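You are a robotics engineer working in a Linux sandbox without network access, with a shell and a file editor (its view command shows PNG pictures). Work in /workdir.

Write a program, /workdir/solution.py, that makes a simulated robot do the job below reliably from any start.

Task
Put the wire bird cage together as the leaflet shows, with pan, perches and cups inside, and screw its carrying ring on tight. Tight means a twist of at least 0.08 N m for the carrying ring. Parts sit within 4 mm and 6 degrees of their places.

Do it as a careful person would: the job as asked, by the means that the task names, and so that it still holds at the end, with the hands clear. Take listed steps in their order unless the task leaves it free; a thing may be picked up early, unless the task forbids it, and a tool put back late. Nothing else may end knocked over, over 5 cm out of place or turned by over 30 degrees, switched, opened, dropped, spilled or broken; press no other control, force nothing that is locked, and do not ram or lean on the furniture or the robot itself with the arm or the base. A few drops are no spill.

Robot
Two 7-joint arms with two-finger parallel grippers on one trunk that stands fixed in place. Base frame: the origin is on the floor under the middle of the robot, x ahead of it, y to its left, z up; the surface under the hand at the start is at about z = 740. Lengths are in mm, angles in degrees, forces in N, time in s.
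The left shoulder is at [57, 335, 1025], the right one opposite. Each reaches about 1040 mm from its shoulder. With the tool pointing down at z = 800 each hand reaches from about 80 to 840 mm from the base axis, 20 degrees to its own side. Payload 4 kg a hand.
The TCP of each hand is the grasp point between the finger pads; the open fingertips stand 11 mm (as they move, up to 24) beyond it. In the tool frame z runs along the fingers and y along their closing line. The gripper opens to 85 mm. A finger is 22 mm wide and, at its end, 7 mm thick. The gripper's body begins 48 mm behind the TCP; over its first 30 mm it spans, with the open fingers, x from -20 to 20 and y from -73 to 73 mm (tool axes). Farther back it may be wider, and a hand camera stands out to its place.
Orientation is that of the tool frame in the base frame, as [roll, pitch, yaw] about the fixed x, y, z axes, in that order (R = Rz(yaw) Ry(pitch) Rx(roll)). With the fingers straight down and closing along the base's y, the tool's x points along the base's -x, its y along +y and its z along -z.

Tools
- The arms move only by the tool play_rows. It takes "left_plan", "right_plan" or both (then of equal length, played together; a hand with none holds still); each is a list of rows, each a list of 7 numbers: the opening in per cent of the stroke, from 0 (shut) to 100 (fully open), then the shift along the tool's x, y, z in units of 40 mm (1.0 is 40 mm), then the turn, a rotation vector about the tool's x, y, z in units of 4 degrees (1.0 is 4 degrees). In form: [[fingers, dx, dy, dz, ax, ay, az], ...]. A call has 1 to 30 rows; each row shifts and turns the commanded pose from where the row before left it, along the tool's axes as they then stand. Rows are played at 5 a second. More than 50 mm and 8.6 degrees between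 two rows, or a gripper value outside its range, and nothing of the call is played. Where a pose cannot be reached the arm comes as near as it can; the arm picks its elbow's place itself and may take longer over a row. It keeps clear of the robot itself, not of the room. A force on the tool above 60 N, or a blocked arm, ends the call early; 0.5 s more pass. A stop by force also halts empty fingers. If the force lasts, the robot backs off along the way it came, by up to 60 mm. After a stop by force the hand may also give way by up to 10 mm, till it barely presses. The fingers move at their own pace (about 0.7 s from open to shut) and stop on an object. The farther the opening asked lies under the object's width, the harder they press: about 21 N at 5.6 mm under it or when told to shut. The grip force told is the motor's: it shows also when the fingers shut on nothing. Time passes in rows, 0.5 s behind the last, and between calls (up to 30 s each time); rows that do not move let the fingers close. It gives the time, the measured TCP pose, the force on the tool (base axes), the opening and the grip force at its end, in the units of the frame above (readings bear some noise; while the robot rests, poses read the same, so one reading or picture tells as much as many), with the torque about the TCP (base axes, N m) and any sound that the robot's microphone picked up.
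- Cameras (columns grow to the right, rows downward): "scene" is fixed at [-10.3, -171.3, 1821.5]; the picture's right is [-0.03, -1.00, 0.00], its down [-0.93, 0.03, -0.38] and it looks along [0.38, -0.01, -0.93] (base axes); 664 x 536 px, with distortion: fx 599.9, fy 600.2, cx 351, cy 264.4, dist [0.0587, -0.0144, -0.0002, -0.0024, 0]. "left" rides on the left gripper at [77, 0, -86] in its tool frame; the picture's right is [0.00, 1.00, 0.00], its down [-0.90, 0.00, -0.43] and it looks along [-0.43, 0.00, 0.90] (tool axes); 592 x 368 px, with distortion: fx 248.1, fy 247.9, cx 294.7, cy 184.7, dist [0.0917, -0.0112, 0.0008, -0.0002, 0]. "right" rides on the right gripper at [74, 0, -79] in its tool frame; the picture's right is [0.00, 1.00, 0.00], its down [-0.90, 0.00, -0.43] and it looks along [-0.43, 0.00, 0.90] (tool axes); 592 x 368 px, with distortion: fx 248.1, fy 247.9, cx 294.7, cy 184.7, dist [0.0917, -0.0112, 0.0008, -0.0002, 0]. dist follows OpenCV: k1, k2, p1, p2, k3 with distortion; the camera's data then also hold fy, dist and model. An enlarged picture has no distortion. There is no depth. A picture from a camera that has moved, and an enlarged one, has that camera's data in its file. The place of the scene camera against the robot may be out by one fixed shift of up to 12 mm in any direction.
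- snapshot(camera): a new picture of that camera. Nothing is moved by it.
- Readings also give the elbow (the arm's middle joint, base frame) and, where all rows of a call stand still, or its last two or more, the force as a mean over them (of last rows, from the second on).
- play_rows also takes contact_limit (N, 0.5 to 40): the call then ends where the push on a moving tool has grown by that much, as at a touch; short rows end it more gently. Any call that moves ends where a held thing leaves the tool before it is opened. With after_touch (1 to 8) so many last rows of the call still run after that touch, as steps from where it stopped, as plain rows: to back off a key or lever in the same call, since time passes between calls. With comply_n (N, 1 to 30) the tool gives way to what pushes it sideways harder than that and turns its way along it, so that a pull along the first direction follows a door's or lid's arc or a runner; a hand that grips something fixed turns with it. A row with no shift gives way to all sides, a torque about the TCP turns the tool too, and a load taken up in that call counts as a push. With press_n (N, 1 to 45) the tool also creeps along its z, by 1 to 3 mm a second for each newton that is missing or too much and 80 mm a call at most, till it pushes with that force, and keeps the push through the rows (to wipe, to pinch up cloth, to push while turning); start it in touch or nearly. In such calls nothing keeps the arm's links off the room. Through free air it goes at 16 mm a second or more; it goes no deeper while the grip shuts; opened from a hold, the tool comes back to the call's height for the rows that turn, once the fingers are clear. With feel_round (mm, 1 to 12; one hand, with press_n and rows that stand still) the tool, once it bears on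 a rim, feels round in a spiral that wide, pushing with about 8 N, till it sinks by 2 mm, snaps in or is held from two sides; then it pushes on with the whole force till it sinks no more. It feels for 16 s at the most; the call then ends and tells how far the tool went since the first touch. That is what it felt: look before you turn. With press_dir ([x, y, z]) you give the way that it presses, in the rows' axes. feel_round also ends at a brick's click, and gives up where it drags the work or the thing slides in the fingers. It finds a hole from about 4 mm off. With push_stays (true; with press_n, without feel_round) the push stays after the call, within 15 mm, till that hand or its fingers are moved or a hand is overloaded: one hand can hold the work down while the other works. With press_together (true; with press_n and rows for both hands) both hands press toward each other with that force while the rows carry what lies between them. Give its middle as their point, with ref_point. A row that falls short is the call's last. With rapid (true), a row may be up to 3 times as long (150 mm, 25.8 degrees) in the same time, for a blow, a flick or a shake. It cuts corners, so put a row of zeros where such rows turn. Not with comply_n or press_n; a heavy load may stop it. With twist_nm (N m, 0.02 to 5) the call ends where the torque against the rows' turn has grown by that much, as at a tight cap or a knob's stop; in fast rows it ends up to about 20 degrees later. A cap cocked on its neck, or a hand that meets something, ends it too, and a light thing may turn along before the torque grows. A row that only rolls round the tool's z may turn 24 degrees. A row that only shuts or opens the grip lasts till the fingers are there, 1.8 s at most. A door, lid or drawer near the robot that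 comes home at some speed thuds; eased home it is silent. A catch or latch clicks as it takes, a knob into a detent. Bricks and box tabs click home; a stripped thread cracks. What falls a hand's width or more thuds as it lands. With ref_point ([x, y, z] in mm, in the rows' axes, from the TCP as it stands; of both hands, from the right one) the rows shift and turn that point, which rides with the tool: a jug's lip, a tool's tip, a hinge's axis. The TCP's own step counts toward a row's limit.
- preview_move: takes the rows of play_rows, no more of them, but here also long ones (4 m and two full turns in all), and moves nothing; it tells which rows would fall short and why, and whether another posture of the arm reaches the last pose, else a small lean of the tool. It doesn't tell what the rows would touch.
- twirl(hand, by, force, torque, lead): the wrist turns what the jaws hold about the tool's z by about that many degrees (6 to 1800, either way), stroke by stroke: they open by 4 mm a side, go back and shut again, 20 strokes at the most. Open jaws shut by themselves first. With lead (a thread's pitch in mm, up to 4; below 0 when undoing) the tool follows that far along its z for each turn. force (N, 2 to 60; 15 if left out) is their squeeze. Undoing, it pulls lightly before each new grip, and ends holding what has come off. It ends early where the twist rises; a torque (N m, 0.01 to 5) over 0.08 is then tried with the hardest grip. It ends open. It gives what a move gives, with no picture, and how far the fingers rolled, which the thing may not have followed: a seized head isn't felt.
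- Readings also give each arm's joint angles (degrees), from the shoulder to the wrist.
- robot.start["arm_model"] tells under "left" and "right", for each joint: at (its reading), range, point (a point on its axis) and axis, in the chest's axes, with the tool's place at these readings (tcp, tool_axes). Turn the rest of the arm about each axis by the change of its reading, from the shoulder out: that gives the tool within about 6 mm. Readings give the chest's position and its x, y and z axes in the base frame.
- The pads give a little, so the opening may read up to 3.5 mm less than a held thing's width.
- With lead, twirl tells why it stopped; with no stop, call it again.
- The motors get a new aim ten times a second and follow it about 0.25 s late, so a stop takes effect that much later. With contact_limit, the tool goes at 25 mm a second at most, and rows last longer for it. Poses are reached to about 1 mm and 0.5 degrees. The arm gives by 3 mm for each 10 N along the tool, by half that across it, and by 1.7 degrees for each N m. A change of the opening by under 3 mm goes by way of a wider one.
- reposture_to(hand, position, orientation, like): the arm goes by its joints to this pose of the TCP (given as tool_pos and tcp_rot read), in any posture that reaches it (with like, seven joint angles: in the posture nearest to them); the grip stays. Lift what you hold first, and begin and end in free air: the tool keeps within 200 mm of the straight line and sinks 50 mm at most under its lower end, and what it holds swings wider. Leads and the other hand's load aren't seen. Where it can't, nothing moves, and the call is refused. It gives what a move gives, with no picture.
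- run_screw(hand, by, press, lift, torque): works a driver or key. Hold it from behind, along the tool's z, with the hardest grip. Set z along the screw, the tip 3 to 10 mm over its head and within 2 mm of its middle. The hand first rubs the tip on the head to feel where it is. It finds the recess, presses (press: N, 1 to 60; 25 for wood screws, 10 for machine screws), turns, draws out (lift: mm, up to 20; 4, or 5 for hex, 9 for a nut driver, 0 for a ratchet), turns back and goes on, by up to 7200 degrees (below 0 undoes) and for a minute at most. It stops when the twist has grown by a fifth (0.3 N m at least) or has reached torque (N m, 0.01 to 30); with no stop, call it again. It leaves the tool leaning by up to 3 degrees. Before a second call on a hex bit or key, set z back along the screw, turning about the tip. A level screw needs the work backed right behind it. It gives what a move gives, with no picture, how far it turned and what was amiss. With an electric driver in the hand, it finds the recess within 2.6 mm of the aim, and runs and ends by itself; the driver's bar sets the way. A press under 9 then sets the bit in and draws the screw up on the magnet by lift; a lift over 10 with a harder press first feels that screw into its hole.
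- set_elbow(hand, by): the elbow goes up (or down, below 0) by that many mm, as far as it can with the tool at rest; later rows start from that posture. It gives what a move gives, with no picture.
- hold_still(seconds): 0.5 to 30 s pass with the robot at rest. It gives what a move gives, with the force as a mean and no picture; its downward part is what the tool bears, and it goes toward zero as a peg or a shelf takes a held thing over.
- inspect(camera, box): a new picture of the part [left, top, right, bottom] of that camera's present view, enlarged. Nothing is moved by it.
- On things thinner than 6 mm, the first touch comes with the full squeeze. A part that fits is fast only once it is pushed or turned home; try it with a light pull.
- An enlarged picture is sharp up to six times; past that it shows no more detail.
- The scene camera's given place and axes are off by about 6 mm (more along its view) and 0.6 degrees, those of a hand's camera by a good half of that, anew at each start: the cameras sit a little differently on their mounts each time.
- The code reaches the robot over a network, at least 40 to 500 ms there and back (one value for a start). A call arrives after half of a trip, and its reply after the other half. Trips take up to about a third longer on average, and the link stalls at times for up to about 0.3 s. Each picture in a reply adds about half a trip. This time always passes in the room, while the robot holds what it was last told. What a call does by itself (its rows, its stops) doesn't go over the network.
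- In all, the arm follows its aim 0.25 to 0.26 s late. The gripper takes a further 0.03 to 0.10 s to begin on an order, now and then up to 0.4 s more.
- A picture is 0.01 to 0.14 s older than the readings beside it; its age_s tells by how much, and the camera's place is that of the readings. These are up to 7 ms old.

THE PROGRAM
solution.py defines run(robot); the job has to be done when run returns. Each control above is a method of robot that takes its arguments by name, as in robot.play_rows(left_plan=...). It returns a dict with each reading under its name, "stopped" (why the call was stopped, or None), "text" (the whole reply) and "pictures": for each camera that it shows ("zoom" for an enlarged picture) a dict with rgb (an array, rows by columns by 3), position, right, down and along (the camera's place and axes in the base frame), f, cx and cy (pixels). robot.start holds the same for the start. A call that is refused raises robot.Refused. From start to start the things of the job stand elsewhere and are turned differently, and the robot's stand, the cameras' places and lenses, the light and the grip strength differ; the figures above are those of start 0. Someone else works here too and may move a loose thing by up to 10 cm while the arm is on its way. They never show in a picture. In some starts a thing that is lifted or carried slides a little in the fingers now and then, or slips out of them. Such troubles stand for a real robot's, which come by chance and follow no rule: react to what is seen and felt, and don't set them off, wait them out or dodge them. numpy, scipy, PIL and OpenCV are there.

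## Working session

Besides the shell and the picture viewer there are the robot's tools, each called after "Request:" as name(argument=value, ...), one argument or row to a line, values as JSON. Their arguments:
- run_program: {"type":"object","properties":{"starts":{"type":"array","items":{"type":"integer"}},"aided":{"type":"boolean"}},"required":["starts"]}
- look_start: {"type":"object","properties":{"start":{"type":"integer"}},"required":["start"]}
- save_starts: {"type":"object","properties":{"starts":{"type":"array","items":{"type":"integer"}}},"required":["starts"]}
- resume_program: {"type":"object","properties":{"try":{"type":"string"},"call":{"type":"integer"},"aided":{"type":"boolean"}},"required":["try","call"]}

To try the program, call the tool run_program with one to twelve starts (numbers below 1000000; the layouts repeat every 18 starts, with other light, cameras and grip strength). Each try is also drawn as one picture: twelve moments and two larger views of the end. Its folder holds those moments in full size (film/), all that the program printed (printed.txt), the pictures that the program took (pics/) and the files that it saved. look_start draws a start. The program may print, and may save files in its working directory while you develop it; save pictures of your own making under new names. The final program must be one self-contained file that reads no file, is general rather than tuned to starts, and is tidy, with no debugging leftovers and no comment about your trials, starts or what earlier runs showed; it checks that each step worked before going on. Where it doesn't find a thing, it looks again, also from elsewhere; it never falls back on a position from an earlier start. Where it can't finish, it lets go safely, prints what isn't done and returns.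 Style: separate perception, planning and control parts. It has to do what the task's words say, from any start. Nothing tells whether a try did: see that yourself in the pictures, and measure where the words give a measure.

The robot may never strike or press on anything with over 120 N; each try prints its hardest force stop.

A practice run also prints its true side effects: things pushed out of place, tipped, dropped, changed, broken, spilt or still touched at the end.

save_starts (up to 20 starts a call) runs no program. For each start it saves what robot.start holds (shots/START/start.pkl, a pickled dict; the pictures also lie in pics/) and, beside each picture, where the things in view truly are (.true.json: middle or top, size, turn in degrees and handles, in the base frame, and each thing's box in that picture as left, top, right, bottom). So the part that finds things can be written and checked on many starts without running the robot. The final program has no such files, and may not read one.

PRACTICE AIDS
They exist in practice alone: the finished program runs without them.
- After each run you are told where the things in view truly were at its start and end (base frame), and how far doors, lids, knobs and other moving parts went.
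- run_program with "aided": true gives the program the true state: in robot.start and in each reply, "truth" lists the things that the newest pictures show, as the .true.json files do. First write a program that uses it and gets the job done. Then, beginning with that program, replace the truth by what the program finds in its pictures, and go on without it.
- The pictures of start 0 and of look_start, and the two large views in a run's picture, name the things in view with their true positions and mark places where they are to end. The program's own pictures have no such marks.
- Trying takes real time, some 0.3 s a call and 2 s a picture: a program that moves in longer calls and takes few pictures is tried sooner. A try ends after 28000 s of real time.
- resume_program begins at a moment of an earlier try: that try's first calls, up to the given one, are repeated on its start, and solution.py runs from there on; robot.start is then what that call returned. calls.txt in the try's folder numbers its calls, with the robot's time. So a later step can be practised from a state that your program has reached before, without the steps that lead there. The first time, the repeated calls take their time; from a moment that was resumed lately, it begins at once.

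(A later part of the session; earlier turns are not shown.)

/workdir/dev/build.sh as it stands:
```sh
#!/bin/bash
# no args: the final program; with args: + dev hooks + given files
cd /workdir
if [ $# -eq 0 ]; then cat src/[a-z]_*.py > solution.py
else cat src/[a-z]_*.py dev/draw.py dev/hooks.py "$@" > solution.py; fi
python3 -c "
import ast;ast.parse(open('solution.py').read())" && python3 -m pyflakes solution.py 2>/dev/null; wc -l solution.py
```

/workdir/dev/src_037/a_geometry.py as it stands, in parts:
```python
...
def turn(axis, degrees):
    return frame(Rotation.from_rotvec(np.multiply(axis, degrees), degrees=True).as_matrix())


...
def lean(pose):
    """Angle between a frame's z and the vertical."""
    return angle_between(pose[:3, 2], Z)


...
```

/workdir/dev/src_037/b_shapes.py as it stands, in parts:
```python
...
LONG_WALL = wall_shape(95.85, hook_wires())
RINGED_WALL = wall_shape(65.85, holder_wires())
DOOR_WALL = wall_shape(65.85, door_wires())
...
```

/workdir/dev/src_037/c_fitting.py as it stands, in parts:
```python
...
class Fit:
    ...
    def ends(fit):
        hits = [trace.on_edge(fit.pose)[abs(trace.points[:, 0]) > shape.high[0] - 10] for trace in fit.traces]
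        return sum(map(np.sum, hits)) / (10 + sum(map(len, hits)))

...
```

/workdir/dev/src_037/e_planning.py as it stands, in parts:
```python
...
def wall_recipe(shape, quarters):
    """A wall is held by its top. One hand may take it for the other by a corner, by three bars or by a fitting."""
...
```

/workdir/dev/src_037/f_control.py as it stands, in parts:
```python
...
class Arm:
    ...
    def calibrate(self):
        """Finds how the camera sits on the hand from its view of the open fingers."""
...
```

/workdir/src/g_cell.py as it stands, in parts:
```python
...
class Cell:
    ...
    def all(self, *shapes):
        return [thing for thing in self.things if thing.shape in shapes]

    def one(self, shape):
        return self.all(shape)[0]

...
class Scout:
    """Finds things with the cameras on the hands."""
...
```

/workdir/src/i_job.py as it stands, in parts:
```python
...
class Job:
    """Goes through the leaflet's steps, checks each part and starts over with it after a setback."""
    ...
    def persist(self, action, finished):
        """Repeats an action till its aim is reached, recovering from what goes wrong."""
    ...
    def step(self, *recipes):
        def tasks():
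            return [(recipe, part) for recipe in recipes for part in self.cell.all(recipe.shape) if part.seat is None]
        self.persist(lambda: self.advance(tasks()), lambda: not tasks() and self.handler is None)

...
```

```bash
cd /workdir; cat src/f_control.py
```

```text
# ----------------------------------------------------------------------------
# Control: moving an arm, and looking through its camera
# ----------------------------------------------------------------------------

STIFF = 30.0    # rows that would give way only at this force run straighter than plain ones
PLAIN_POSTURE = [-20, 20, 0, 75, 0, 85, 0]


class Trouble(Exception):
    """A step did not go as planned."""


class NoWay(Trouble):
    """A hand cannot get to where it is wanted."""


class Lost(Trouble):
    """A thing is not where it was thought to be."""

    def __init__(self, thing, how="is not where it was"):
        super().__init__(f"the {thing.name} {how}")
        thing.leave()


@dataclass(eq=False)
class Thing:
    """`pose` is None while the thing is carried or lost; `seat` is its frame in the base's once it is fitted.

    `first` and `last` are the earliest and the latest pose known.
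    """
    name: str
    shape: Shape
    pose: np.ndarray = None
    seat: np.ndarray = None
    first: np.ndarray = None
    last: np.ndarray = None

    def leave(self):
        """Keeps the pose only as the last one known."""
        if self.pose is not None:
            self.last, self.pose = self.pose, None


def camera_frame(picture):
    return frame(np.c_[picture["right"], picture["down"], picture["along"]], picture["position"])


class Arm:
    """One arm with its gripper and camera. `load` is the held thing and `grip` its pose in the tool frame."""

    def __init__(self, robot, side):
        start = robot.start
        self.robot, self.side, self.other = robot, side, None
        self.reach = Reach(start["arm_model"][side], frame(np.array(start["chest axes"]).T, start["chest position"]))
        self.read(start)
        self.lens = start["pictures"][side]
        stated = inverse(self.pose) @ camera_frame(self.lens)
        self.mount = frame(Rotation.from_matrix(stated[:3, :3]).as_matrix(), stated[:3, 3])
        self.aim, self.opening, self.clear_opening = self.pose, FULL_GAP, 0.0
        self.load, self.grip, self.load_width = None, SAME, 0.0

    @property
    def held(self):
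        """The pose of the load."""
        return self.pose @ self.grip

    def read(self, reply):
        def reading(name):
            return np.array(reply[f"{self.side}_{name}"], float)
        axes = Rotation.from_euler("xyz", reading("tcp_rot"), degrees=True).as_matrix()
        self.pose, self.elbow = frame(axes, reading("tool_pos")), reading("elbow")
        self.force, self.moment, self.gap = reading("wrist_force"), reading("moment"), float(reading("finger_gap"))
        self.joints = reading("joint angles")

    def call(self, control, **arguments):
        try:
            reply = getattr(self.robot, control)(**arguments)
        except self.robot.Refused as refusal:
            raise Trouble(f"{control} was refused: {refusal}") from refusal
        for arm in (self, self.other):
            if f"{arm.side}_tool_pos" in reply:
                arm.read(reply)
        return reply

    def rows(self, poses):
        steps = (to_twist(inverse(a) @ b) / [40, 40, 40, 4, 4, 4] for a, b in zip([self.aim, *poses], poses))
        return [[100 * self.opening / FULL_GAP, *map(float, step)] for step in steps]

    def play(self, poses, opening=None, **options):
        """Moves through poses, one a row. Returns why the arm stopped early, or None."""
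        self.opening = self.opening if opening is None else float(np.clip(opening, 0, FULL_GAP))
        rows, stopped = self.rows(poses), None
        while rows and not stopped:
            stopped = self.call("play_rows", **{f"{self.side}_plan": rows[:30]}, **options)["stopped"]
            rows = rows[30:]
        distance, angle = apart(self.pose, poses[-1])
        self.aim = self.pose if stopped or distance > 4 or angle > 1.5 else poses[-1]
        for arm in (self, self.other):
            arm.mind_load(stopped or "")
        return stopped

    def mind_load(self, stopped):
        if self.load and (self.gap < 0.4 * self.load_width or f"{self.side} hand): the held thing left" in stopped):
            part, self.load = self.load, None
            part.pose = self.held
            raise Lost(part, "has slipped out of the fingers")

    def grasp(self, part, width):
        """Shuts the fingers on a part of that width."""
        self.fingers(0)
        if abs(self.gap - width) > np.clip(0.15 * width, 1.5, 3.6):
            raise Lost(part, "is not between the fingers")
        self.load, self.grip, self.load_width = part, inverse(self.pose) @ part.pose, self.gap
        part.leave()

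    def release(self, opening):
        self.load = None
        self.fingers(opening)

    def path(self, legs):
        """Poses a row apart along legs of (end pose, whole turns)."""
        poses = [self.aim]
        for end, turns in legs:
            if turns or max(apart(poses[-1], end)) > 0.05:
                poses += stride(poses[-1], end, turns)
        return poses[1:] or poses

    def can_follow(self, path):
        """Whether the joints allow a path from the arm's present posture."""
        rows = self.rows(path[::-1][::1 + len(path) // 30][::-1])
        return "short" not in self.call("preview_move", **{f"{self.side}_plan": rows})["text"]

    def follow(self, path, opening=None):
        """Moves along a path through free air, and raises the elbow where it has sunk on the way."""
        stopped = self.play(path, opening)
        distance, angle = apart(self.pose, path[-1])
        if stopped or distance > 12 or angle > 5:
            raise Trouble(f"the {self.side} hand ended {distance:.0f} mm and {angle:.0f} degrees short: {stopped}")
        sag = self.reach.joints(self.pose)[0][2] - self.elbow[2]
        if sag > 32:
            self.call("set_elbow", hand=self.side, by=float(sag - 14))

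    @property
    def wound(self):
        """Whether the shoulder or the wrist has flipped over, which leaves its joints little range."""
        return abs(self.joints[2]) > 100 or self.joints[5] < 0

    def unwind(self, pose):
        """Goes by the joints to a pose in the arm's plain posture."""
        angles = Rotation.from_matrix(pose[:3, :3]).as_euler("xyz", degrees=True)
        self.call("reposture_to", hand=self.side, position=pose[:3, 3].tolist(), orientation=angles.tolist(),
                  like=PLAIN_POSTURE)
        self.aim = self.pose
        self.mind_load("")

    def nudge(self, goal, points, tolerance):
        """Brings points of the tool frame over their places at `goal`, as near as the arm's finest steps allow."""
        unhindered = np.linalg.norm(self.force)
        for attempt in range(8):
            errors = carry(goal, points) - carry(self.pose, points)
            turned = apart(self.pose, goal)[1] > 0.8 or abs(errors - errors.mean(0))[:, :2].max() > 0.45
            aside = np.linalg.norm(errors[:, :2], axis=1).max()
            if not turned and aside < tolerance + 0.05 * attempt and abs(errors[:, 2].mean()) < 1:
                break
            self.aim = self.pose
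            self.play(stride(self.pose, goal if turned else shift(*errors.mean(0)) @ self.pose), comply_n=STIFF)
            if np.linalg.norm(self.force) > unhindered + 6:
                raise Trouble(f"the {self.side} hand has met something")

    def slide(self, way, opening=None):
        """Moves straight by `way` at a moderate pace."""
        stopped = self.play(stride(self.aim, shift(*way) @ self.aim, step=25), opening, comply_n=STIFF)
        if stopped:
            raise Trouble(f"the {self.side} hand was stopped: {stopped}")

    def feel(self, way, force):
        """Moves straight by `way` until the push has grown by `force`. Returns whether it touched."""
        shares = np.linspace(0, 1, 2 + int(np.linalg.norm(way) / 6))[1:]
        poses = between(self.aim, shift(*way) @ self.aim, shares)
        return self.play(poses, comply_n=STIFF, contact_limit=force) is not None

    def press(self, force, poses, **options):
        """Pushes straight down with `force` while going through poses."""
        downward = [float(part) for part in -self.pose[2, :3]]
        stopped = self.play(poses, press_n=force, press_dir=downward, **options)
        self.aim = self.pose
        return stopped

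    def fingers(self, opening):
        self.play([self.aim], opening)

    def weigh(self):
        """The downward pull on the tool."""
        self.call("hold_still", seconds=4)
        return -self.force[2]

    def window(self, points, margin):
        """The box of the camera's picture that holds the points, enlarged six times at most."""
        local = carry(inverse(self.pose @ self.mount), points)
        flat = np.clip(local[:, :2] / np.maximum(local[:, 2:], 20), -1.5, 1.5)
        squared, (k1, k2) = (flat ** 2).sum(1, keepdims=True), self.lens["dist"][:2]
        pixels = flat * (1 + k1 * squared + k2 * squared ** 2) * self.lens["f"] + (self.lens["cx"], self.lens["cy"])
        border = margin * self.lens["f"] / max(local[:, 2].mean(), 20)
        size = np.array(self.lens["rgb"].shape[1::-1])
        low, high = np.clip(pixels.min(0) - border, 0, size), np.clip(pixels.max(0) + border, 0, size)
        half = size / 2 * np.clip(((high - low) / size).max(), 1 / 6, 1)
        middle = np.clip((low + high) / 2, half, size - half)
        return [int(round(edge)) for edge in (*(middle - half), *(middle + half))]

    def look(self, points=None, margin=10):
        """An enlarged view of the points, or the camera's whole view."""
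        window = [0, 0, *self.lens["rgb"].shape[1::-1]] if points is None else self.window(points, margin)
        picture = self.call("inspect", camera=self.side, box=window)["pictures"]["zoom"]
        hands = [(arm.pose, hand_shape(round(arm.gap))) for arm in (self, self.other)]
        return View(picture, self.pose @ self.mount, hands)

    def calibrate(self):
        """Finds how the camera sits on the hand from its view of the open fingers."""
        view = self.look(carry(self.pose, PADS.corners), 5)
        view.screens = []
        play = leeway((2, 2, 2, 0.35, 0.35, 0.35), self.mount)
        for offset in sorted(itertools.product((0, -5, 5), (1, -3, 5), (2, -4, 7, 12)), key=np.linalg.norm):
            fit = locate([view], PADS, self.pose @ shift(*offset), play)
            if fit.quality > 0.85:
                self.mount = inverse(fit.pose) @ view.pose
                return True
        return False

    def skin(self, opening=None):
        """The outer points of the hand and its load, in the tool frame."""
        hand = hand_shape(round(self.gap if opening is None else opening)).skin
        return hand if self.load is None else np.vstack([hand, carry(self.grip, self.load.shape.skin)])

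    def obstacles(self, pose=None):
        """The hand and its links, and then its load, as the other arm has to avoid them."""
        pose = self.pose if pose is None else pose
        elbow, wrist = self.reach.joints(pose, self.elbow - self.reach.shoulder)
        held = [] if self.load is None else [(pose @ self.grip, self.load.shape)]
        return [(pose, hand_shape(round(self.gap))), limb(elbow, wrist), limb(self.reach.shoulder, elbow), *held]

    def room_from_other(self, pose, opening=None):
        return Mover(self.reach, self.skin(opening), self.other.obstacles(), -np.inf).room(pose)
```

```bash
cd /workdir; cat > dev/x_flip.py << 'PYEOF'
_survey = Scout.survey
def _survey_then_flip(self):
    _survey(self)
    for thing in (self.cell.all(LONG_WALL)[1], self.cell.one(RINGED_WALL)):
        if thing.pose is not None and lean(thing.pose) < 20:
            thing.pose = thing.pose @ turn(Z, 180)
Scout.survey = _survey_then_flip
def _assemble(self):
    cell = self.cell
    for arm in cell.arms:
        arm.calibrate()
    self.persist(self.scout.survey, lambda: self.scout.surveyed)
    self.step(wall_recipe(LONG_WALL, (0, 2)))
    self.step(*map(wall_recipe, (DOOR_WALL, RINGED_WALL), self.planner.ends()))
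Job.assemble = _assemble
PYEOF
dev/build.sh dev/w.py dev/x_flip.py; python3 dev/smoke.py 1 | tail -3; grep -n "^!!\|^##" runs/037_start148/log.txt | sed -n 16,40p | cut -c1-220;  grep -n "^!!\|^##" runs/037_start146/log.txt | sed -n 16,28p | cut -c1-220
```

```text
2386 solution.py
smoke ended 178 calls 236 s
125:## thing carrying ring [ 387.7  -723.17  741.87] yaw 158.57 lean 0.66
127:## plan pan right grip 1 cost 1.56 from [ 327.61 -371.13  748.31] yaw 91.22 lean 0.40 to [ 0.  0. 14.] yaw 0.00 lean 0.00
162:## landed [ 0.39 -0.44 -2.15  0.16  0.11  0.01] [-1.4 -0.2  5.2]
166:## centre 0.94 [ 4.81 -5.17  0.  ]
174:## centre 0.98 [ 0.98 -1.02  0.  ]
186:## check pan 0.85 [-2.57 -0.64 -0.41  0.02  0.1   1.07]
197:## check pan 0.94 [-0.23 -2.71 -0.89 -0.09  0.05  0.96]
198:!! Setback: the pan does not sit in its place.
222:## plan pan right grip 0 cost 1.21 from [ 543.8  -196.27  755.11] yaw 6.23 lean 0.25 to [ 0.  0. 14.] yaw 180.00 lean 0.00
232:!! Setback: the pan has slipped out of the fingers.
258:## plan pan right grip 1 cost 1.49 from [ 544.13 -204.75  755.64] yaw -173.95 lean 0.59 to [ 0.  0. 14.] yaw 0.00 lean 0.00
292:## landed [ 0.33 -0.32  0.17 -0.12 -0.2  -0.28] [-1.2  0.   2.5]
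296:## centre 0.93 [-0.67  1.49 -0.  ]
303:## centre 0.9 [-0.42  0.01 -0.  ]
311:## check pan 1.0 [-0.26  0.26  0.05 -0.17 -0.17 -0.22]
312:## DONE call 171 t 332.7 real 745
325:!! Setback: the base had to be drawn back within reach.
351:## plan long wall left grip 1 cost 1.16 from [599.35 118.12 750.82] yaw -98.31 lean 4.28 to [ 0. 70. 14.] yaw 180.00 lean 0.00
388:## landed [ 0.85  0.07  0.41  0.06  0.22 -0.14] [1.1 0.3 3.2]
396:## check long wall 0.95 [ 0.42  0.3   0.44 -0.02 -0.04 -0.33]
397:## DONE call 227 t 425.3 real 882
399:## plan long wall right grip 1 cost 2.45 from [531.15 126.98 748.6 ] yaw -98.08 lean 4.19 to [  0. -70.  14.] yaw 0.00 lean 0.00
443:## landed [ 0.69  0.39 -0.17  0.17 -0.01 -0.2 ] [0.4 0.9 2.8]
451:## check long wall 0.84 [-0.2  -1.27 -0.13  0.16  0.21 -0.35]
452:## DONE call 262 t 499.2 real 995
146:## thing carrying ring [ 305.86 -545.98  750.07] yaw 22.82 lean 0.19
148:## plan pan right grip 0 cost 1.09 from [ 341.23 -365.04  748.55] yaw 95.30 lean 0.32 to [ 0.  0. 14.] yaw 180.00 lean 0.00
157:!! Setback: the pan is not between the fingers.
183:## plan pan right grip 1 cost 1.04 from [ 383.41 -409.96  749.58] yaw 95.83 lean 0.36 to [ 0.  0. 14.] yaw 180.00 lean 0.00
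215:## landed [ 0.29  0.68 -0.94  0.1  -0.08 -0.2 ] [-1.1 -0.6  3.7]
219:## centre 0.99 [-2.56 -0.09 -0.  ]
226:## centre 0.99 [-0.94  0.31 -0.  ]
234:## check pan 1.0 [ 0.27 -0.29  0.12  0.24 -0.11 -0.29]
235:## DONE call 114 t 212.0 real 648
237:## plan long wall left grip 4 cost 0.43 from [567.82 300.3  751.2 ] yaw -88.00 lean 4.15 to [ 0. 70. 14.] yaw 180.00 lean 0.00
279:## landed [ 0.57  0.25  0.26  0.15 -0.12 -0.17] [-0.2  1.6  4.1]
287:## check long wall 0.79 [ 0.06 -0.    0.62 -0.23  0.01 -0.06]
288:## DONE call 151 t 265.5 real 741
```

Request:
run_program(
  starts=[154,155,156,157],
)

```text
start 154: the program ran to its end; ended at 400 s after 207 calls; force stops 0; side effects: none; picture: runs/038_start154/film.png
truly, at the start (base frame, mm): cage base middle [383.0, -172.0, 818.0], turned 101.0 degrees; tin pan middle [327.0, -435.0, 758.0], turned -90.0 degrees; cage roof middle [500.0, -445.0, 791.0], turned -90.0 degrees; long cage wall middle [562.0, 186.0, 819.0], turned -86.0 degrees; long cage wall middle [492.0, 181.0, 819.0], turned -86.0 degrees; ringed cage wall middle [415.0, 176.0, 817.0], turned -86.0 degrees; cage door wall middle [319.0, 169.0, 819.0], turned -86.0 degrees; wooden perch middle [357.0, 64.0, 764.0], turned -86.0 degrees; blue feed cup middle [535.0, -667.0, 756.0], turned 1.0 degrees; wooden perch middle [360.0, 21.0, 764.0], turned -86.0 degrees; blue feed cup middle [296.0, -601.0, 765.0], turned 61.0 degrees; carrying ring middle [348.0, -691.0, 765.0], turned -48.0 degrees; parts board middle [431.0, 142.0, 755.0], turned -86.0 degrees; leaflet middle [762.0, -196.0, 873.0], turned -100.0 degrees; parts board middle [425.0, -470.0, 744.0], turned -90.0 degrees
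truly, at the end (base frame, mm): cage base middle [382.0, -172.0, 818.0], turned 101.0 degrees; tin pan middle [327.0, -435.0, 758.0], turned -90.0 degrees; cage roof middle [500.0, -445.0, 791.0], turned -90.0 degrees; long cage wall middle [318.0, -184.0, 824.0], turned -79.0 degrees; long cage wall middle [447.0, -159.0, 824.0], turned 101.0 degrees; ringed cage wall middle [398.0, -250.0, 824.0], turned 11.0 degrees; cage door wall middle [363.0, -74.0, 824.0], turned -169.0 degrees; wooden perch middle [357.0, 64.0, 764.0], turned -86.0 degrees; blue feed cup middle [535.0, -667.0, 756.0], turned 1.0 degrees; wooden perch middle [360.0, 21.0, 764.0], turned -86.0 degrees; blue feed cup middle [296.0, -601.0, 765.0], turned 61.0 degrees; carrying ring middle [348.0, -691.0, 765.0], turned -48.0 degrees; parts board middle [425.0, -470.0, 744.0], turned -90.0 degrees
Setback: the long wall faces the wrong way.
Setback: the ringed wall faces the wrong way.

start 155: the program ran to its end; ended at 437 s after 224 calls; force stops 0; side effects: none; picture: runs/038_start155/film.png
truly, at the start (base frame, mm): cage base middle [481.0, -165.0, 818.0], turned 32.0 degrees; tin pan middle [439.0, -465.0, 758.0], turned -84.0 degrees; cage roof middle [612.0, -457.0, 791.0], turned -84.0 degrees; long cage wall middle [660.0, 167.0, 819.0], turned -90.0 degrees; long cage wall middle [590.0, 167.0, 819.0], turned -90.0 degrees; ringed cage wall middle [512.0, 166.0, 817.0], turned -90.0 degrees; cage door wall middle [416.0, 165.0, 819.0], turned -90.0 degrees; wooden perch middle [447.0, 59.0, 764.0], turned -90.0 degrees; blue feed cup middle [659.0, -605.0, 765.0], turned -141.0 degrees; wooden perch middle [447.0, 16.0, 764.0], turned -90.0 degrees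; blue feed cup middle [446.0, -642.0, 765.0], turned -160.0 degrees; carrying ring middle [384.0, -700.0, 748.0], turned -171.0 degrees; parts board middle [527.0, 131.0, 755.0], turned -90.0 degrees
truly, at the end (base frame, mm): cage base middle [482.0, -165.0, 818.0], turned 32.0 degrees; tin pan middle [439.0, -465.0, 758.0], turned -84.0 degrees; cage roof middle [612.0, -457.0, 791.0], turned -84.0 degrees; long cage wall middle [521.0, -227.0, 824.0], turned -148.0 degrees; long cage wall middle [447.0, -109.0, 824.0], turned -148.0 degrees; ringed cage wall middle [550.0, -123.0, 824.0], turned 122.0 degrees; cage door wall middle [397.0, -218.0, 824.0], turned -58.0 degrees; wooden perch middle [447.0, 59.0, 764.0], turned -90.0 degrees; blue feed cup middle [659.0, -605.0, 765.0], turned -141.0 degrees; wooden perch middle [447.0, 16.0, 764.0], turned -90.0 degrees; blue feed cup middle [446.0, -642.0, 765.0], turned -160.0 degrees; carrying ring middle [384.0, -700.0, 748.0], turned -171.0 degrees; parts board middle [540.0, -489.0, 744.0], turned -84.0 degrees
Setback: the ringed wall faces the wrong way.

start 156: the program ran to its end; ended at 508 s after 235 calls; force stops 0; side effects: none; picture: runs/038_start156/film.png
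truly, at the start (base frame, mm): cage base middle [404.0, -102.0, 818.0], turned -170.0 degrees; tin pan middle [392.0, -346.0, 758.0], turned -94.0 degrees; cage roof middle [564.0, -368.0, 791.0], turned -94.0 degrees; long cage wall middle [604.0, 206.0, 819.0], turned -93.0 degrees; long cage wall middle [534.0, 210.0, 819.0], turned -93.0 degrees; ringed cage wall middle [456.0, 215.0, 817.0], turned -93.0 degrees; cage door wall middle [361.0, 220.0, 819.0], turned -93.0 degrees; wooden perch middle [385.0, 112.0, 764.0], turned -93.0 degrees; blue feed cup middle [372.0, -513.0, 765.0], turned -8.0 degrees; wooden perch middle [382.0, 69.0, 764.0], turned -93.0 degrees; blue feed cup middle [603.0, -657.0, 756.0], turned -29.0 degrees; parts board middle [469.0, 179.0, 755.0], turned -93.0 degrees; parts board middle [488.0, -387.0, 744.0], turned -94.0 degrees; leaflet middle [824.0, -85.0, 873.0], turned -98.0 degrees
truly, at the end (base frame, mm): cage base middle [404.0, -102.0, 818.0], turned -170.0 degrees; tin pan middle [392.0, -346.0, 758.0], turned -94.0 degrees; cage roof middle [564.0, -368.0, 791.0], turned -94.0 degrees; long cage wall middle [416.0, -167.0, 824.0], turned 10.0 degrees; long cage wall middle [393.0, -38.0, 824.0], turned -170.0 degrees; ringed cage wall middle [483.0, -89.0, 824.0], turned 100.0 degrees; cage door wall middle [306.0, -120.0, 824.0], turned -80.0 degrees; wooden perch middle [385.0, 112.0, 764.0], turned -93.0 degrees; blue feed cup middle [372.0, -513.0, 765.0], turned -8.0 degrees; wooden perch middle [382.0, 69.0, 764.0], turned -93.0 degrees; blue feed cup middle [603.0, -657.0, 756.0], turned -29.0 degrees; carrying ring middle [503.0, -654.0, 765.0], turned -136.0 degrees; parts board middle [488.0, -387.0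, 744.0], turned -94.0 degrees
Setback: the long wall faces the wrong way.
Setback: there is no free way for the left hand.
Setback: there is no free way for the left hand.
Setback: the ringed wall faces the wrong way.
Setback: there is no free way for the left hand.
Setback: there is no free way for the left hand.

start 157: the program ran to its end; ended at 410 s after 197 calls; force stops 0; side effects: none; picture: runs/038_start157/film.png
truly, at the start (base frame, mm): cage base middle [376.0, -190.0, 818.0], turned -179.0 degrees; tin pan middle [294.0, -395.0, 758.0], turned 86.0 degrees; cage roof middle [488.0, -447.0, 791.0], turned -94.0 degrees; long cage wall middle [577.0, 149.0, 819.0], turned -92.0 degrees; long cage wall middle [507.0, 151.0, 819.0], turned -92.0 degrees; ringed cage wall middle [429.0, 153.0, 817.0], turned -92.0 degrees; cage door wall middle [334.0, 156.0, 819.0], turned -92.0 degrees; wooden perch middle [361.0, 48.0, 764.0], turned -92.0 degrees; blue feed cup middle [416.0, -637.0, 757.0], turned 153.0 degrees; wooden perch middle [360.0, 5.0, 764.0], turned -92.0 degrees; blue feed cup middle [655.0, -675.0, 756.0], turned -173.0 degrees; carrying ring middle [292.0, -521.0, 774.0], turned 76.0 degrees; parts board middle [443.0, 118.0, 755.0], turned -92.0 degrees; leaflet middle [759.0, -192.0, 873.0], turned -91.0 degrees; parts board middle [411.0, -467.0, 744.0], turned -94.0 degrees
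truly, at the end (base frame, mm): cage base middle [376.0, -189.0, 818.0], turned -179.0 degrees; tin pan middle [294.0, -395.0, 758.0], turned 86.0 degrees; cage roof middle [488.0, -447.0, 791.0], turned -94.0 degrees; long cage wall middle [376.0, -115.0, 824.0], turned 1.0 degrees; long cage wall middle [378.0, -255.0, 824.0], turned 1.0 degrees; ringed cage wall middle [456.0, -188.0, 824.0], turned 91.0 degrees; cage door wall middle [276.0, -191.0, 824.0], turned -89.0 degrees; wooden perch middle [361.0, 48.0, 764.0], turned -92.0 degrees; blue feed cup middle [416.0, -637.0, 757.0], turned 153.0 degrees; wooden perch middle [360.0, 5.0, 764.0], turned -92.0 degrees; blue feed cup middle [655.0, -675.0, 756.0], turned -173.0 degrees; carrying ring middle [292.0, -521.0, 774.0], turned 76.0 degrees; parts board middle [411.0, -467.0, 744.0], turned -94.0 degrees
Setback: the ringed wall faces the wrong way.
```

```bash
cd /workdir; for s in 154 155 156 157; do echo == $s; awk '/>> take_stock/,/ROOF/' runs/038_start$s/log.txt | grep "  fit" | cut -c1-75; awk '/## thing leaflet/,0' runs/038_start$s/log.txt | grep -B1 -A1 "fit .* ? " | grep "  fit" | cut -c1-75; done
```

```text
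== 154
  fit 5 DOOR_WALL q=0.90 n=1200 [313.75 169.09 751.1 ] yaw -86.11 lean 4.41
  fit 6 ? q=0.99 n=246 [313.91 169.08 750.88] yaw -86.09 lean 4.32 moved [ 
  fit 7 ? q=0.96 n=246 [313.89 169.07 750.93] yaw 93.90 lean 4.34 moved [-0
  fit 8 RINGED_WALL q=0.82 n=1200 [387.89 174.87 750.73] yaw -86.34 lean 5.
  fit 9 ? q=0.79 n=195 [387.51 174.66 750.55] yaw -86.27 lean 5.72 moved [ 
  fit 10 ? q=0.25 n=189 [387.66 175.48 750.95] yaw 93.63 lean 5.76 moved [ 
  fit 11 PERCH q=0.89 n=399 [355.1   64.71 764.1 ] yaw -86.23 lean 90.58 mo
  fit 12 PERCH q=0.90 n=393 [357.48  21.59 763.98] yaw -86.17 lean 90.59 mo
  fit 13 LONG_WALL q=0.84 n=1200 [483.73 180.65 750.89] yaw -85.98 lean 4.3
  fit 14 ? q=0.74 n=70 [484.04 180.48 751.31] yaw -85.97 lean 4.36 moved [ 
  fit 15 ? q=0.32 n=69 [484.18 180.7  750.89] yaw 94.03 lean 4.39 moved [ 0
  fit 16 LONG_WALL q=0.77 n=1200 [553.4  185.07 750.93] yaw -85.96 lean 4.3
  fit 17 ? q=0.79 n=63 [553.98 185.01 751.65] yaw -86.01 lean 4.37 moved [ 
  fit 18 ? q=0.54 n=63 [553.71 185.51 751.04] yaw 94.02 lean 4.37 moved [ 0
  fit 19 ROOF q=0.91 n=1387 [ 499.74 -445.33  750.98] yaw 89.96 lean 0.06 m
  fit 41 LONG_WALL q=0.90 n=600 [ 448.96 -160.72  919.16] yaw 100.89 lean 0
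  fit 42 ? q=0.65 n=20 [ 448.92 -160.72  919.11] yaw 100.90 lean 0.25 moved
  fit 43 ? q=0.95 n=19 [ 449.01 -160.71  919.26] yaw -79.12 lean 0.26 moved
  fit 45 LONG_WALL q=0.82 n=600 [ 313.6  -186.73  918.24] yaw -78.92 lean 0
  fit 46 ? q=0.87 n=23 [ 313.65 -186.57  918.4 ] yaw -78.92 lean 0.03 moved
  fit 47 ? q=0.68 n=22 [ 313.65 -186.6   918.32] yaw 101.08 lean 0.03 moved
  fit 48 BASE q=0.84 n=600 [ 384.11 -172.13  741.89] yaw 101.42 lean 0.20 m
  fit 54 LONG_WALL q=0.95 n=600 [ 453.24 -159.08  917.31] yaw 101.92 lean 0
  fit 55 ? q=0.95 n=19 [ 453.3  -159.06  917.64] yaw 101.90 lean 0.43 moved
  fit 56 ? q=0.58 n=19 [ 452.97 -158.94  917.16] yaw -78.07 lean 0.40 moved
  fit 57 BASE q=0.89 n=600 [ 381.25 -172.6   741.5 ] yaw 101.56 lean 0.07 m
  fit 63 DOOR_WALL q=0.82 n=519 [361.91 -74.38 919.27] yaw -168.47 lean 0.4
  fit 64 ? q=0.95 n=65 [361.94 -74.34 918.7 ] yaw -168.50 lean 0.44 moved [
  fit 65 ? q=0.97 n=65 [361.97 -74.34 918.64] yaw 11.50 lean 0.44 moved [ 0
  fit 66 BASE q=0.77 n=600 [ 382.48 -173.07  741.37] yaw 101.35 lean 0.13 m
  fit 78 RINGED_WALL q=0.79 n=533 [ 402.03 -270.66  918.71] yaw 10.97 lean 
  fit 79 ? q=0.38 n=56 [ 402.47 -270.76  920.31] yaw 11.17 lean 0.24 moved 
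  fit 80 ? q=0.80 n=50 [ 402.31 -270.23  918.56] yaw -168.81 lean 0.29 move
  fit 81 RINGED_WALL q=0.86 n=536 [ 403.29 -269.17  918.43] yaw 11.35 lean 
  fit 82 ? q=0.81 n=57 [ 403.5 -269.4  918.6] yaw 11.35 lean 0.16 moved [ 0
  fit 83 ? q=0.18 n=50 [ 403.18 -268.78  917.39] yaw -168.65 lean 0.10 move
  fit 84 BASE q=0.68 n=600 [ 381.84 -170.77  741.29] yaw 101.17 lean 0.13 m
== 155
  fit 5 DOOR_WALL q=0.86 n=1200 [410.37 164.99 749.77] yaw -89.42 lean 4.26
  fit 6 DOOR_WALL q=0.67 n=1200 [410.21 178.37 749.71] yaw -89.39 lean 4.23
  fit 7 DOOR_WALL q=0.67 n=1200 [410.37 151.81 749.76] yaw -89.62 lean 4.29
  fit 8 DOOR_WALL q=0.59 n=1200 [409.94 191.72 749.84] yaw -89.18 lean 4.30
  fit 9 DOOR_WALL q=0.60 n=1200 [410.46 138.43 749.84] yaw -89.72 lean 4.31
  fit 10 ? q=0.95 n=259 [410.35 165.   749.67] yaw -89.38 lean 4.27 moved [
  fit 11 ? q=0.95 n=259 [410.34 164.99 749.66] yaw 90.62 lean 4.27 moved [ 
  fit 12 RINGED_WALL q=0.75 n=1200 [484.39 165.65 749.21] yaw -89.45 lean 5
  fit 13 RINGED_WALL q=0.62 n=1200 [484.32 178.95 749.17] yaw -89.49 lean 5
  fit 14 RINGED_WALL q=0.62 n=1200 [484.49 152.19 749.01] yaw -89.33 lean 5
  fit 15 RINGED_WALL q=0.57 n=1200 [484.07 192.29 749.23] yaw -89.44 lean 5
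  fit 16 RINGED_WALL q=0.58 n=1200 [484.7  138.84 749.08] yaw -89.25 lean 5
  fit 17 ? q=0.70 n=207 [484.34 165.75 749.55] yaw -89.46 lean 5.80 moved [
  fit 18 ? q=0.23 n=200 [484.27 165.98 749.11] yaw 90.53 lean 5.83 moved [ 
  fit 19 PERCH q=0.83 n=377 [446.8   58.28 765.01] yaw -89.55 lean 89.91 mo
  fit 20 PERCH q=0.85 n=371 [447.36  15.19 765.  ] yaw -89.58 lean 89.84 mo
  fit 21 LONG_WALL q=0.86 n=1200 [580.46 166.98 751.43] yaw -89.45 lean 4.3
  fit 22 ? q=0.70 n=70 [580.68 166.87 751.69] yaw -89.39 lean 4.42 moved [ 
  fit 23 ? q=0.43 n=72 [580.87 167.21 751.3 ] yaw 90.55 lean 4.43 moved [ 0
  fit 24 LONG_WALL q=0.90 n=1200 [650.67 167.58 751.28] yaw -89.42 lean 4.3
  fit 25 ? q=0.77 n=69 [651.32 167.6  751.82] yaw -89.41 lean 4.44 moved [-
  fit 26 ? q=0.38 n=71 [650.48 168.03 751.28] yaw 90.58 lean 4.37 moved [ 0
  fit 27 ROOF q=0.90 n=1153 [ 611.39 -456.69  751.05] yaw 95.99 lean 0.53 m
  fit 45 LONG_WALL q=0.97 n=600 [ 444.55 -105.56  917.29] yaw -148.16 lean 
  fit 46 ? q=0.86 n=22 [ 444.76 -105.39  917.71] yaw -148.16 lean 0.10 move
  fit 47 ? q=0.62 n=21 [ 444.1  -105.68  917.01] yaw 31.85 lean 0.10 moved 
  fit 48 BASE q=0.88 n=600 [ 481.64 -166.45  741.49] yaw 31.83 lean 0.19 mo
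  fit 62 LONG_WALL q=0.78 n=600 [ 540.84 -210.48  916.93] yaw 31.86 lean 0.
  fit 63 ? q=0.64 n=22 [ 517.79 -224.63  916.92] yaw 31.67 lean 0.33 moved 
  fit 64 ? q=0.81 n=21 [ 517.89 -224.61  917.28] yaw -148.32 lean 0.31 move
  fit 65 BASE q=0.83 n=600 [ 480.84 -164.3   741.43] yaw 31.88 lean 0.15 mo
  fit 72 LONG_WALL q=0.80 n=600 [ 541.91 -210.92  814.4 ] yaw 31.80 lean 0.
  fit 73 ? q=0.60 n=25 [ 518.94 -224.58  814.7 ] yaw 31.80 lean 0.33 moved 
  fit 74 ? q=0.75 n=24 [ 519.05 -224.52  814.73] yaw -148.22 lean 0.33 move
  fit 75 BASE q=0.90 n=600 [ 481.87 -164.26  741.21] yaw 32.03 lean 0.07 mo
  fit 79 DOOR_WALL q=0.90 n=519 [ 395.38 -218.02  916.28] yaw -58.06 lean 0
  fit 80 ? q=0.94 n=65 [ 396.62 -218.81  916.45] yaw -58.10 lean 0.18 moved
  fit 81 ? q=0.94 n=65 [ 396.62 -218.82  916.46] yaw 121.90 lean 0.18 moved
  fit 82 BASE q=0.81 n=600 [ 482.57 -164.43  741.13] yaw 32.04 lean 0.13 mo
  fit 88 RINGED_WALL q=0.81 n=530 [ 565.07 -113.95  918.85] yaw 122.13 lean
  fit 89 ? q=0.45 n=56 [ 565.11 -114.13  918.94] yaw 122.14 lean 0.37 moved
  fit 90 ? q=0.70 n=50 [ 564.96 -114.29  918.63] yaw -57.87 lean 0.33 moved
  fit 91 BASE q=0.59 n=600 [ 481.3  -164.96  741.15] yaw 32.02 lean 0.06 mo
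  fit 94 RINGED_WALL q=0.85 n=569 [ 566.45 -112.8   816.55] yaw 122.13 lean
  fit 95 ? q=0.38 n=65 [ 566.12 -112.44  816.89] yaw 122.11 lean 0.49 moved
  fit 96 ? q=0.77 n=47 [ 566.76 -113.03  816.34] yaw -57.87 lean 0.54 moved
  fit 98 RINGED_WALL q=0.90 n=558 [ 568.29 -111.9   917.71] yaw 121.86 lean
  fit 99 ? q=0.76 n=55 [ 568.31 -111.92  917.73] yaw 121.86 lean 0.80 moved
  fit 100 ? q=0.44 n=59 [ 567.99 -112.09  919.15] yaw -58.14 lean 0.74 move
  fit 101 BASE q=0.83 n=600 [ 482.58 -163.39  740.4 ] yaw 32.00 lean 0.06 m
== 156
  fit 5 DOOR_WALL q=0.91 n=1200 [355.26 221.5  750.62] yaw -93.39 lean 4.39
  fit 6 ? q=0.98 n=256 [355.31 221.47 750.57] yaw -93.36 lean 4.35 moved [ 
  fit 7 ? q=0.98 n=256 [355.3  221.47 750.57] yaw 86.64 lean 4.36 moved [-0
  fit 8 RINGED_WALL q=0.82 n=1200 [429.82 217.43 750.42] yaw -93.48 lean 5.
  fit 9 ? q=0.70 n=203 [429.64 217.49 750.05] yaw -93.47 lean 5.77 moved [-
  fit 10 ? q=0.22 n=195 [429.93 217.83 750.48] yaw 86.50 lean 5.80 moved [ 
  fit 11 PERCH q=0.85 n=385 [384.55 112.16 764.71] yaw -93.34 lean 89.95 mo
  fit 12 PERCH q=0.85 n=383 [381.92  69.12 764.59] yaw -93.35 lean 89.95 mo
  fit 13 LONG_WALL q=0.88 n=1200 [525.01 210.61 750.62] yaw -93.26 lean 4.4
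  fit 14 ? q=0.66 n=70 [524.5  210.22 750.26] yaw -93.29 lean 4.36 moved [ 
  fit 15 ? q=0.33 n=72 [525.49 210.69 750.68] yaw 86.73 lean 4.46 moved [ 0
  fit 16 LONG_WALL q=0.88 n=1200 [594.46 206.18 751.78] yaw -93.25 lean 4.2
  fit 17 ? q=0.74 n=69 [594.99 206.28 751.94] yaw -93.26 lean 4.33 moved [-
  fit 18 ? q=0.30 n=70 [594.25 206.38 751.78] yaw 86.76 lean 4.25 moved [ 0
  fit 19 ROOF q=0.88 n=1342 [ 563.87 -367.67  750.78] yaw 86.05 lean 0.41 m
  fit 37 LONG_WALL q=0.99 n=600 [393.05 -33.73 916.53] yaw -170.00 lean 0.1
  fit 38 ? q=0.86 n=22 [393.01 -33.65 916.79] yaw -170.00 lean 0.16 moved [
  fit 39 ? q=0.67 n=21 [393.27 -33.54 916.57] yaw 10.01 lean 0.16 moved [ 0
  fit 40 BASE q=0.82 n=600 [ 405.2  -103.1   741.28] yaw 9.97 lean 0.17 mov
  fit 46 LONG_WALL q=0.97 n=600 [ 414.69 -175.38  919.16] yaw 9.99 lean 0.3
  fit 47 ? q=0.44 n=27 [ 415.1 -175.1  919.1] yaw 9.98 lean 0.40 moved [ 0.
  fit 48 ? q=0.82 n=28 [ 414.55 -175.47  919.4 ] yaw -169.99 lean 0.32 move
  fit 50 LONG_WALL q=1.00 n=600 [ 415.6  -171.9   914.15] yaw 10.04 lean 0.
  fit 51 ? q=0.89 n=27 [ 415.75 -171.76  914.35] yaw 10.04 lean 0.17 moved 
  fit 52 ? q=0.46 n=28 [ 415.21 -172.05  914.3 ] yaw -169.96 lean 0.12 move
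  fit 53 BASE q=0.79 n=600 [ 404.36 -103.73  741.72] yaw 10.07 lean 0.08 mo
  fit 59 DOOR_WALL q=0.99 n=523 [ 307.4  -122.65  917.99] yaw -79.60 lean 0
  fit 60 ? q=0.92 n=66 [ 307.31 -122.97  917.86] yaw -79.61 lean 0.19 moved
  fit 61 ? q=0.91 n=66 [ 307.27 -123.07  917.83] yaw 100.39 lean 0.21 moved
  fit 62 BASE q=0.86 n=600 [ 405.56 -103.31  742.48] yaw 10.12 lean 0.14 mo
  fit 75 DOOR_WALL q=0.71 n=600 [ 310.55 -147.62  815.1 ] yaw -79.43 lean 0
  fit 76 ? q=0.72 n=90 [ 305.28 -120.56  815.57] yaw -79.61 lean 0.13 moved
  fit 77 ? q=0.76 n=90 [ 305.26 -120.55  815.68] yaw 100.38 lean 0.14 moved
  fit 78 BASE q=0.74 n=600 [ 404.06 -103.75  740.72] yaw 10.09 lean 0.17 mo
  fit 82 RINGED_WALL q=0.85 n=530 [501.55 -88.05 916.19] yaw 99.41 lean 1.8
  fit 83 ? q=0.34 n=56 [501.5  -88.12 916.17] yaw 99.41 lean 1.83 moved [-0
  fit 84 ? q=0.74 n=50 [501.58 -88.23 916.5 ] yaw -80.59 lean 1.82 moved [ 
  fit 86 RINGED_WALL q=0.88 n=520 [503.32 -86.88 919.13] yaw 99.93 lean 0.3
  fit 87 ? q=0.91 n=55 [503.38 -86.81 919.11] yaw 99.95 lean 0.45 moved [ 0
  fit 88 ? q=0.51 n=49 [503.22 -86.81 918.74] yaw -80.06 lean 0.41 moved [-
  fit 89 BASE q=0.68 n=600 [ 404.11 -102.15  740.85] yaw 10.10 lean 0.29 mo
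== 157
  fit 5 DOOR_WALL q=0.91 n=1200 [328.34 156.48 750.88] yaw -91.58 lean 4.27
  fit 6 ? q=0.98 n=257 [328.35 156.51 750.8 ] yaw -91.57 lean 4.29 moved [-
  fit 7 ? q=0.98 n=257 [328.35 156.5  750.79] yaw 88.42 lean 4.28 moved [ 0
  fit 8 RINGED_WALL q=0.84 n=1200 [402.58 154.7  750.82] yaw -91.68 lean 5.
  fit 9 ? q=0.69 n=203 [402.3  154.81 750.29] yaw -91.70 lean 5.75 moved [-
  fit 10 ? q=0.25 n=194 [402.58 154.77 750.65] yaw 88.31 lean 5.79 moved [ 
  fit 11 PERCH q=0.86 n=383 [360.53  48.22 764.85] yaw -91.60 lean 89.99 mo
  fit 12 PERCH q=0.84 n=379 [359.15   5.16 764.71] yaw -91.61 lean 89.99 mo
  fit 13 LONG_WALL q=0.88 n=1200 [497.59 151.01 751.42] yaw -91.62 lean 4.3
  fit 14 ? q=0.74 n=69 [497.57 150.71 751.25] yaw -91.61 lean 4.38 moved [ 
  fit 15 ? q=0.52 n=69 [497.97 151.08 751.28] yaw 88.41 lean 4.43 moved [ 0
  fit 16 LONG_WALL q=0.90 n=1200 [567.85 149.23 751.05] yaw -91.66 lean 4.4
  fit 17 ? q=0.76 n=66 [568.09 148.97 751.29] yaw -91.61 lean 4.45 moved [ 
  fit 18 ? q=0.41 n=68 [567.47 149.75 750.87] yaw 88.34 lean 4.40 moved [ 0
  fit 19 ROOF q=0.90 n=1464 [ 487.36 -447.78  750.77] yaw 86.22 lean 0.16 m
  fit 37 LONG_WALL q=0.98 n=600 [ 374.48 -123.3   917.73] yaw -179.25 lean 
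  fit 38 ? q=0.64 n=22 [ 374.23 -123.47  917.66] yaw -179.26 lean 0.23 move
  fit 39 ? q=0.81 n=21 [ 374.88 -122.97  917.95] yaw 0.74 lean 0.29 moved [
  fit 40 BASE q=0.88 n=600 [ 376.19 -192.12  741.74] yaw -179.31 lean 0.21 
  fit 46 LONG_WALL q=0.87 n=600 [ 374.75 -262.23  920.65] yaw 0.59 lean 0.5
  fit 47 ? q=0.95 n=22 [ 374.61 -262.29  920.9 ] yaw 0.60 lean 0.52 moved [
  fit 48 ? q=0.67 n=21 [ 375.24 -262.48  920.64] yaw -179.41 lean 0.53 move
  fit 49 BASE q=0.85 n=600 [ 376.87 -188.97  741.93] yaw -179.42 lean 0.12 
  fit 55 RINGED_WALL q=0.87 n=536 [ 475.3  -186.    918.47] yaw 89.83 lean 
  fit 56 ? q=0.53 n=57 [ 475.28 -186.28  918.92] yaw 89.82 lean 0.29 moved 
  fit 57 ? q=0.88 n=50 [ 475.36 -185.72  918.1 ] yaw -90.16 lean 0.30 moved
  fit 58 RINGED_WALL q=0.91 n=525 [ 473.03 -187.46  920.23] yaw 90.62 lean 
  fit 59 ? q=0.93 n=56 [ 473.17 -187.23  920.14] yaw 90.61 lean 0.40 moved 
  fit 60 ? q=0.43 n=49 [ 473.25 -186.71  919.42] yaw -89.36 lean 0.41 moved
  fit 61 BASE q=0.81 n=600 [ 374.72 -188.55  741.37] yaw -179.30 lean 0.21 
  fit 71 DOOR_WALL q=0.97 n=513 [ 278.51 -190.55  918.3 ] yaw -89.52 lean 0
  fit 72 ? q=0.85 n=65 [ 278.4  -190.74  918.21] yaw -89.53 lean 0.18 moved
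  fit 73 ? q=0.83 n=65 [ 278.42 -190.67  918.24] yaw 90.49 lean 0.18 moved 
  fit 74 BASE q=0.83 n=600 [ 376.94 -189.73  741.68] yaw -179.39 lean 0.15 
```

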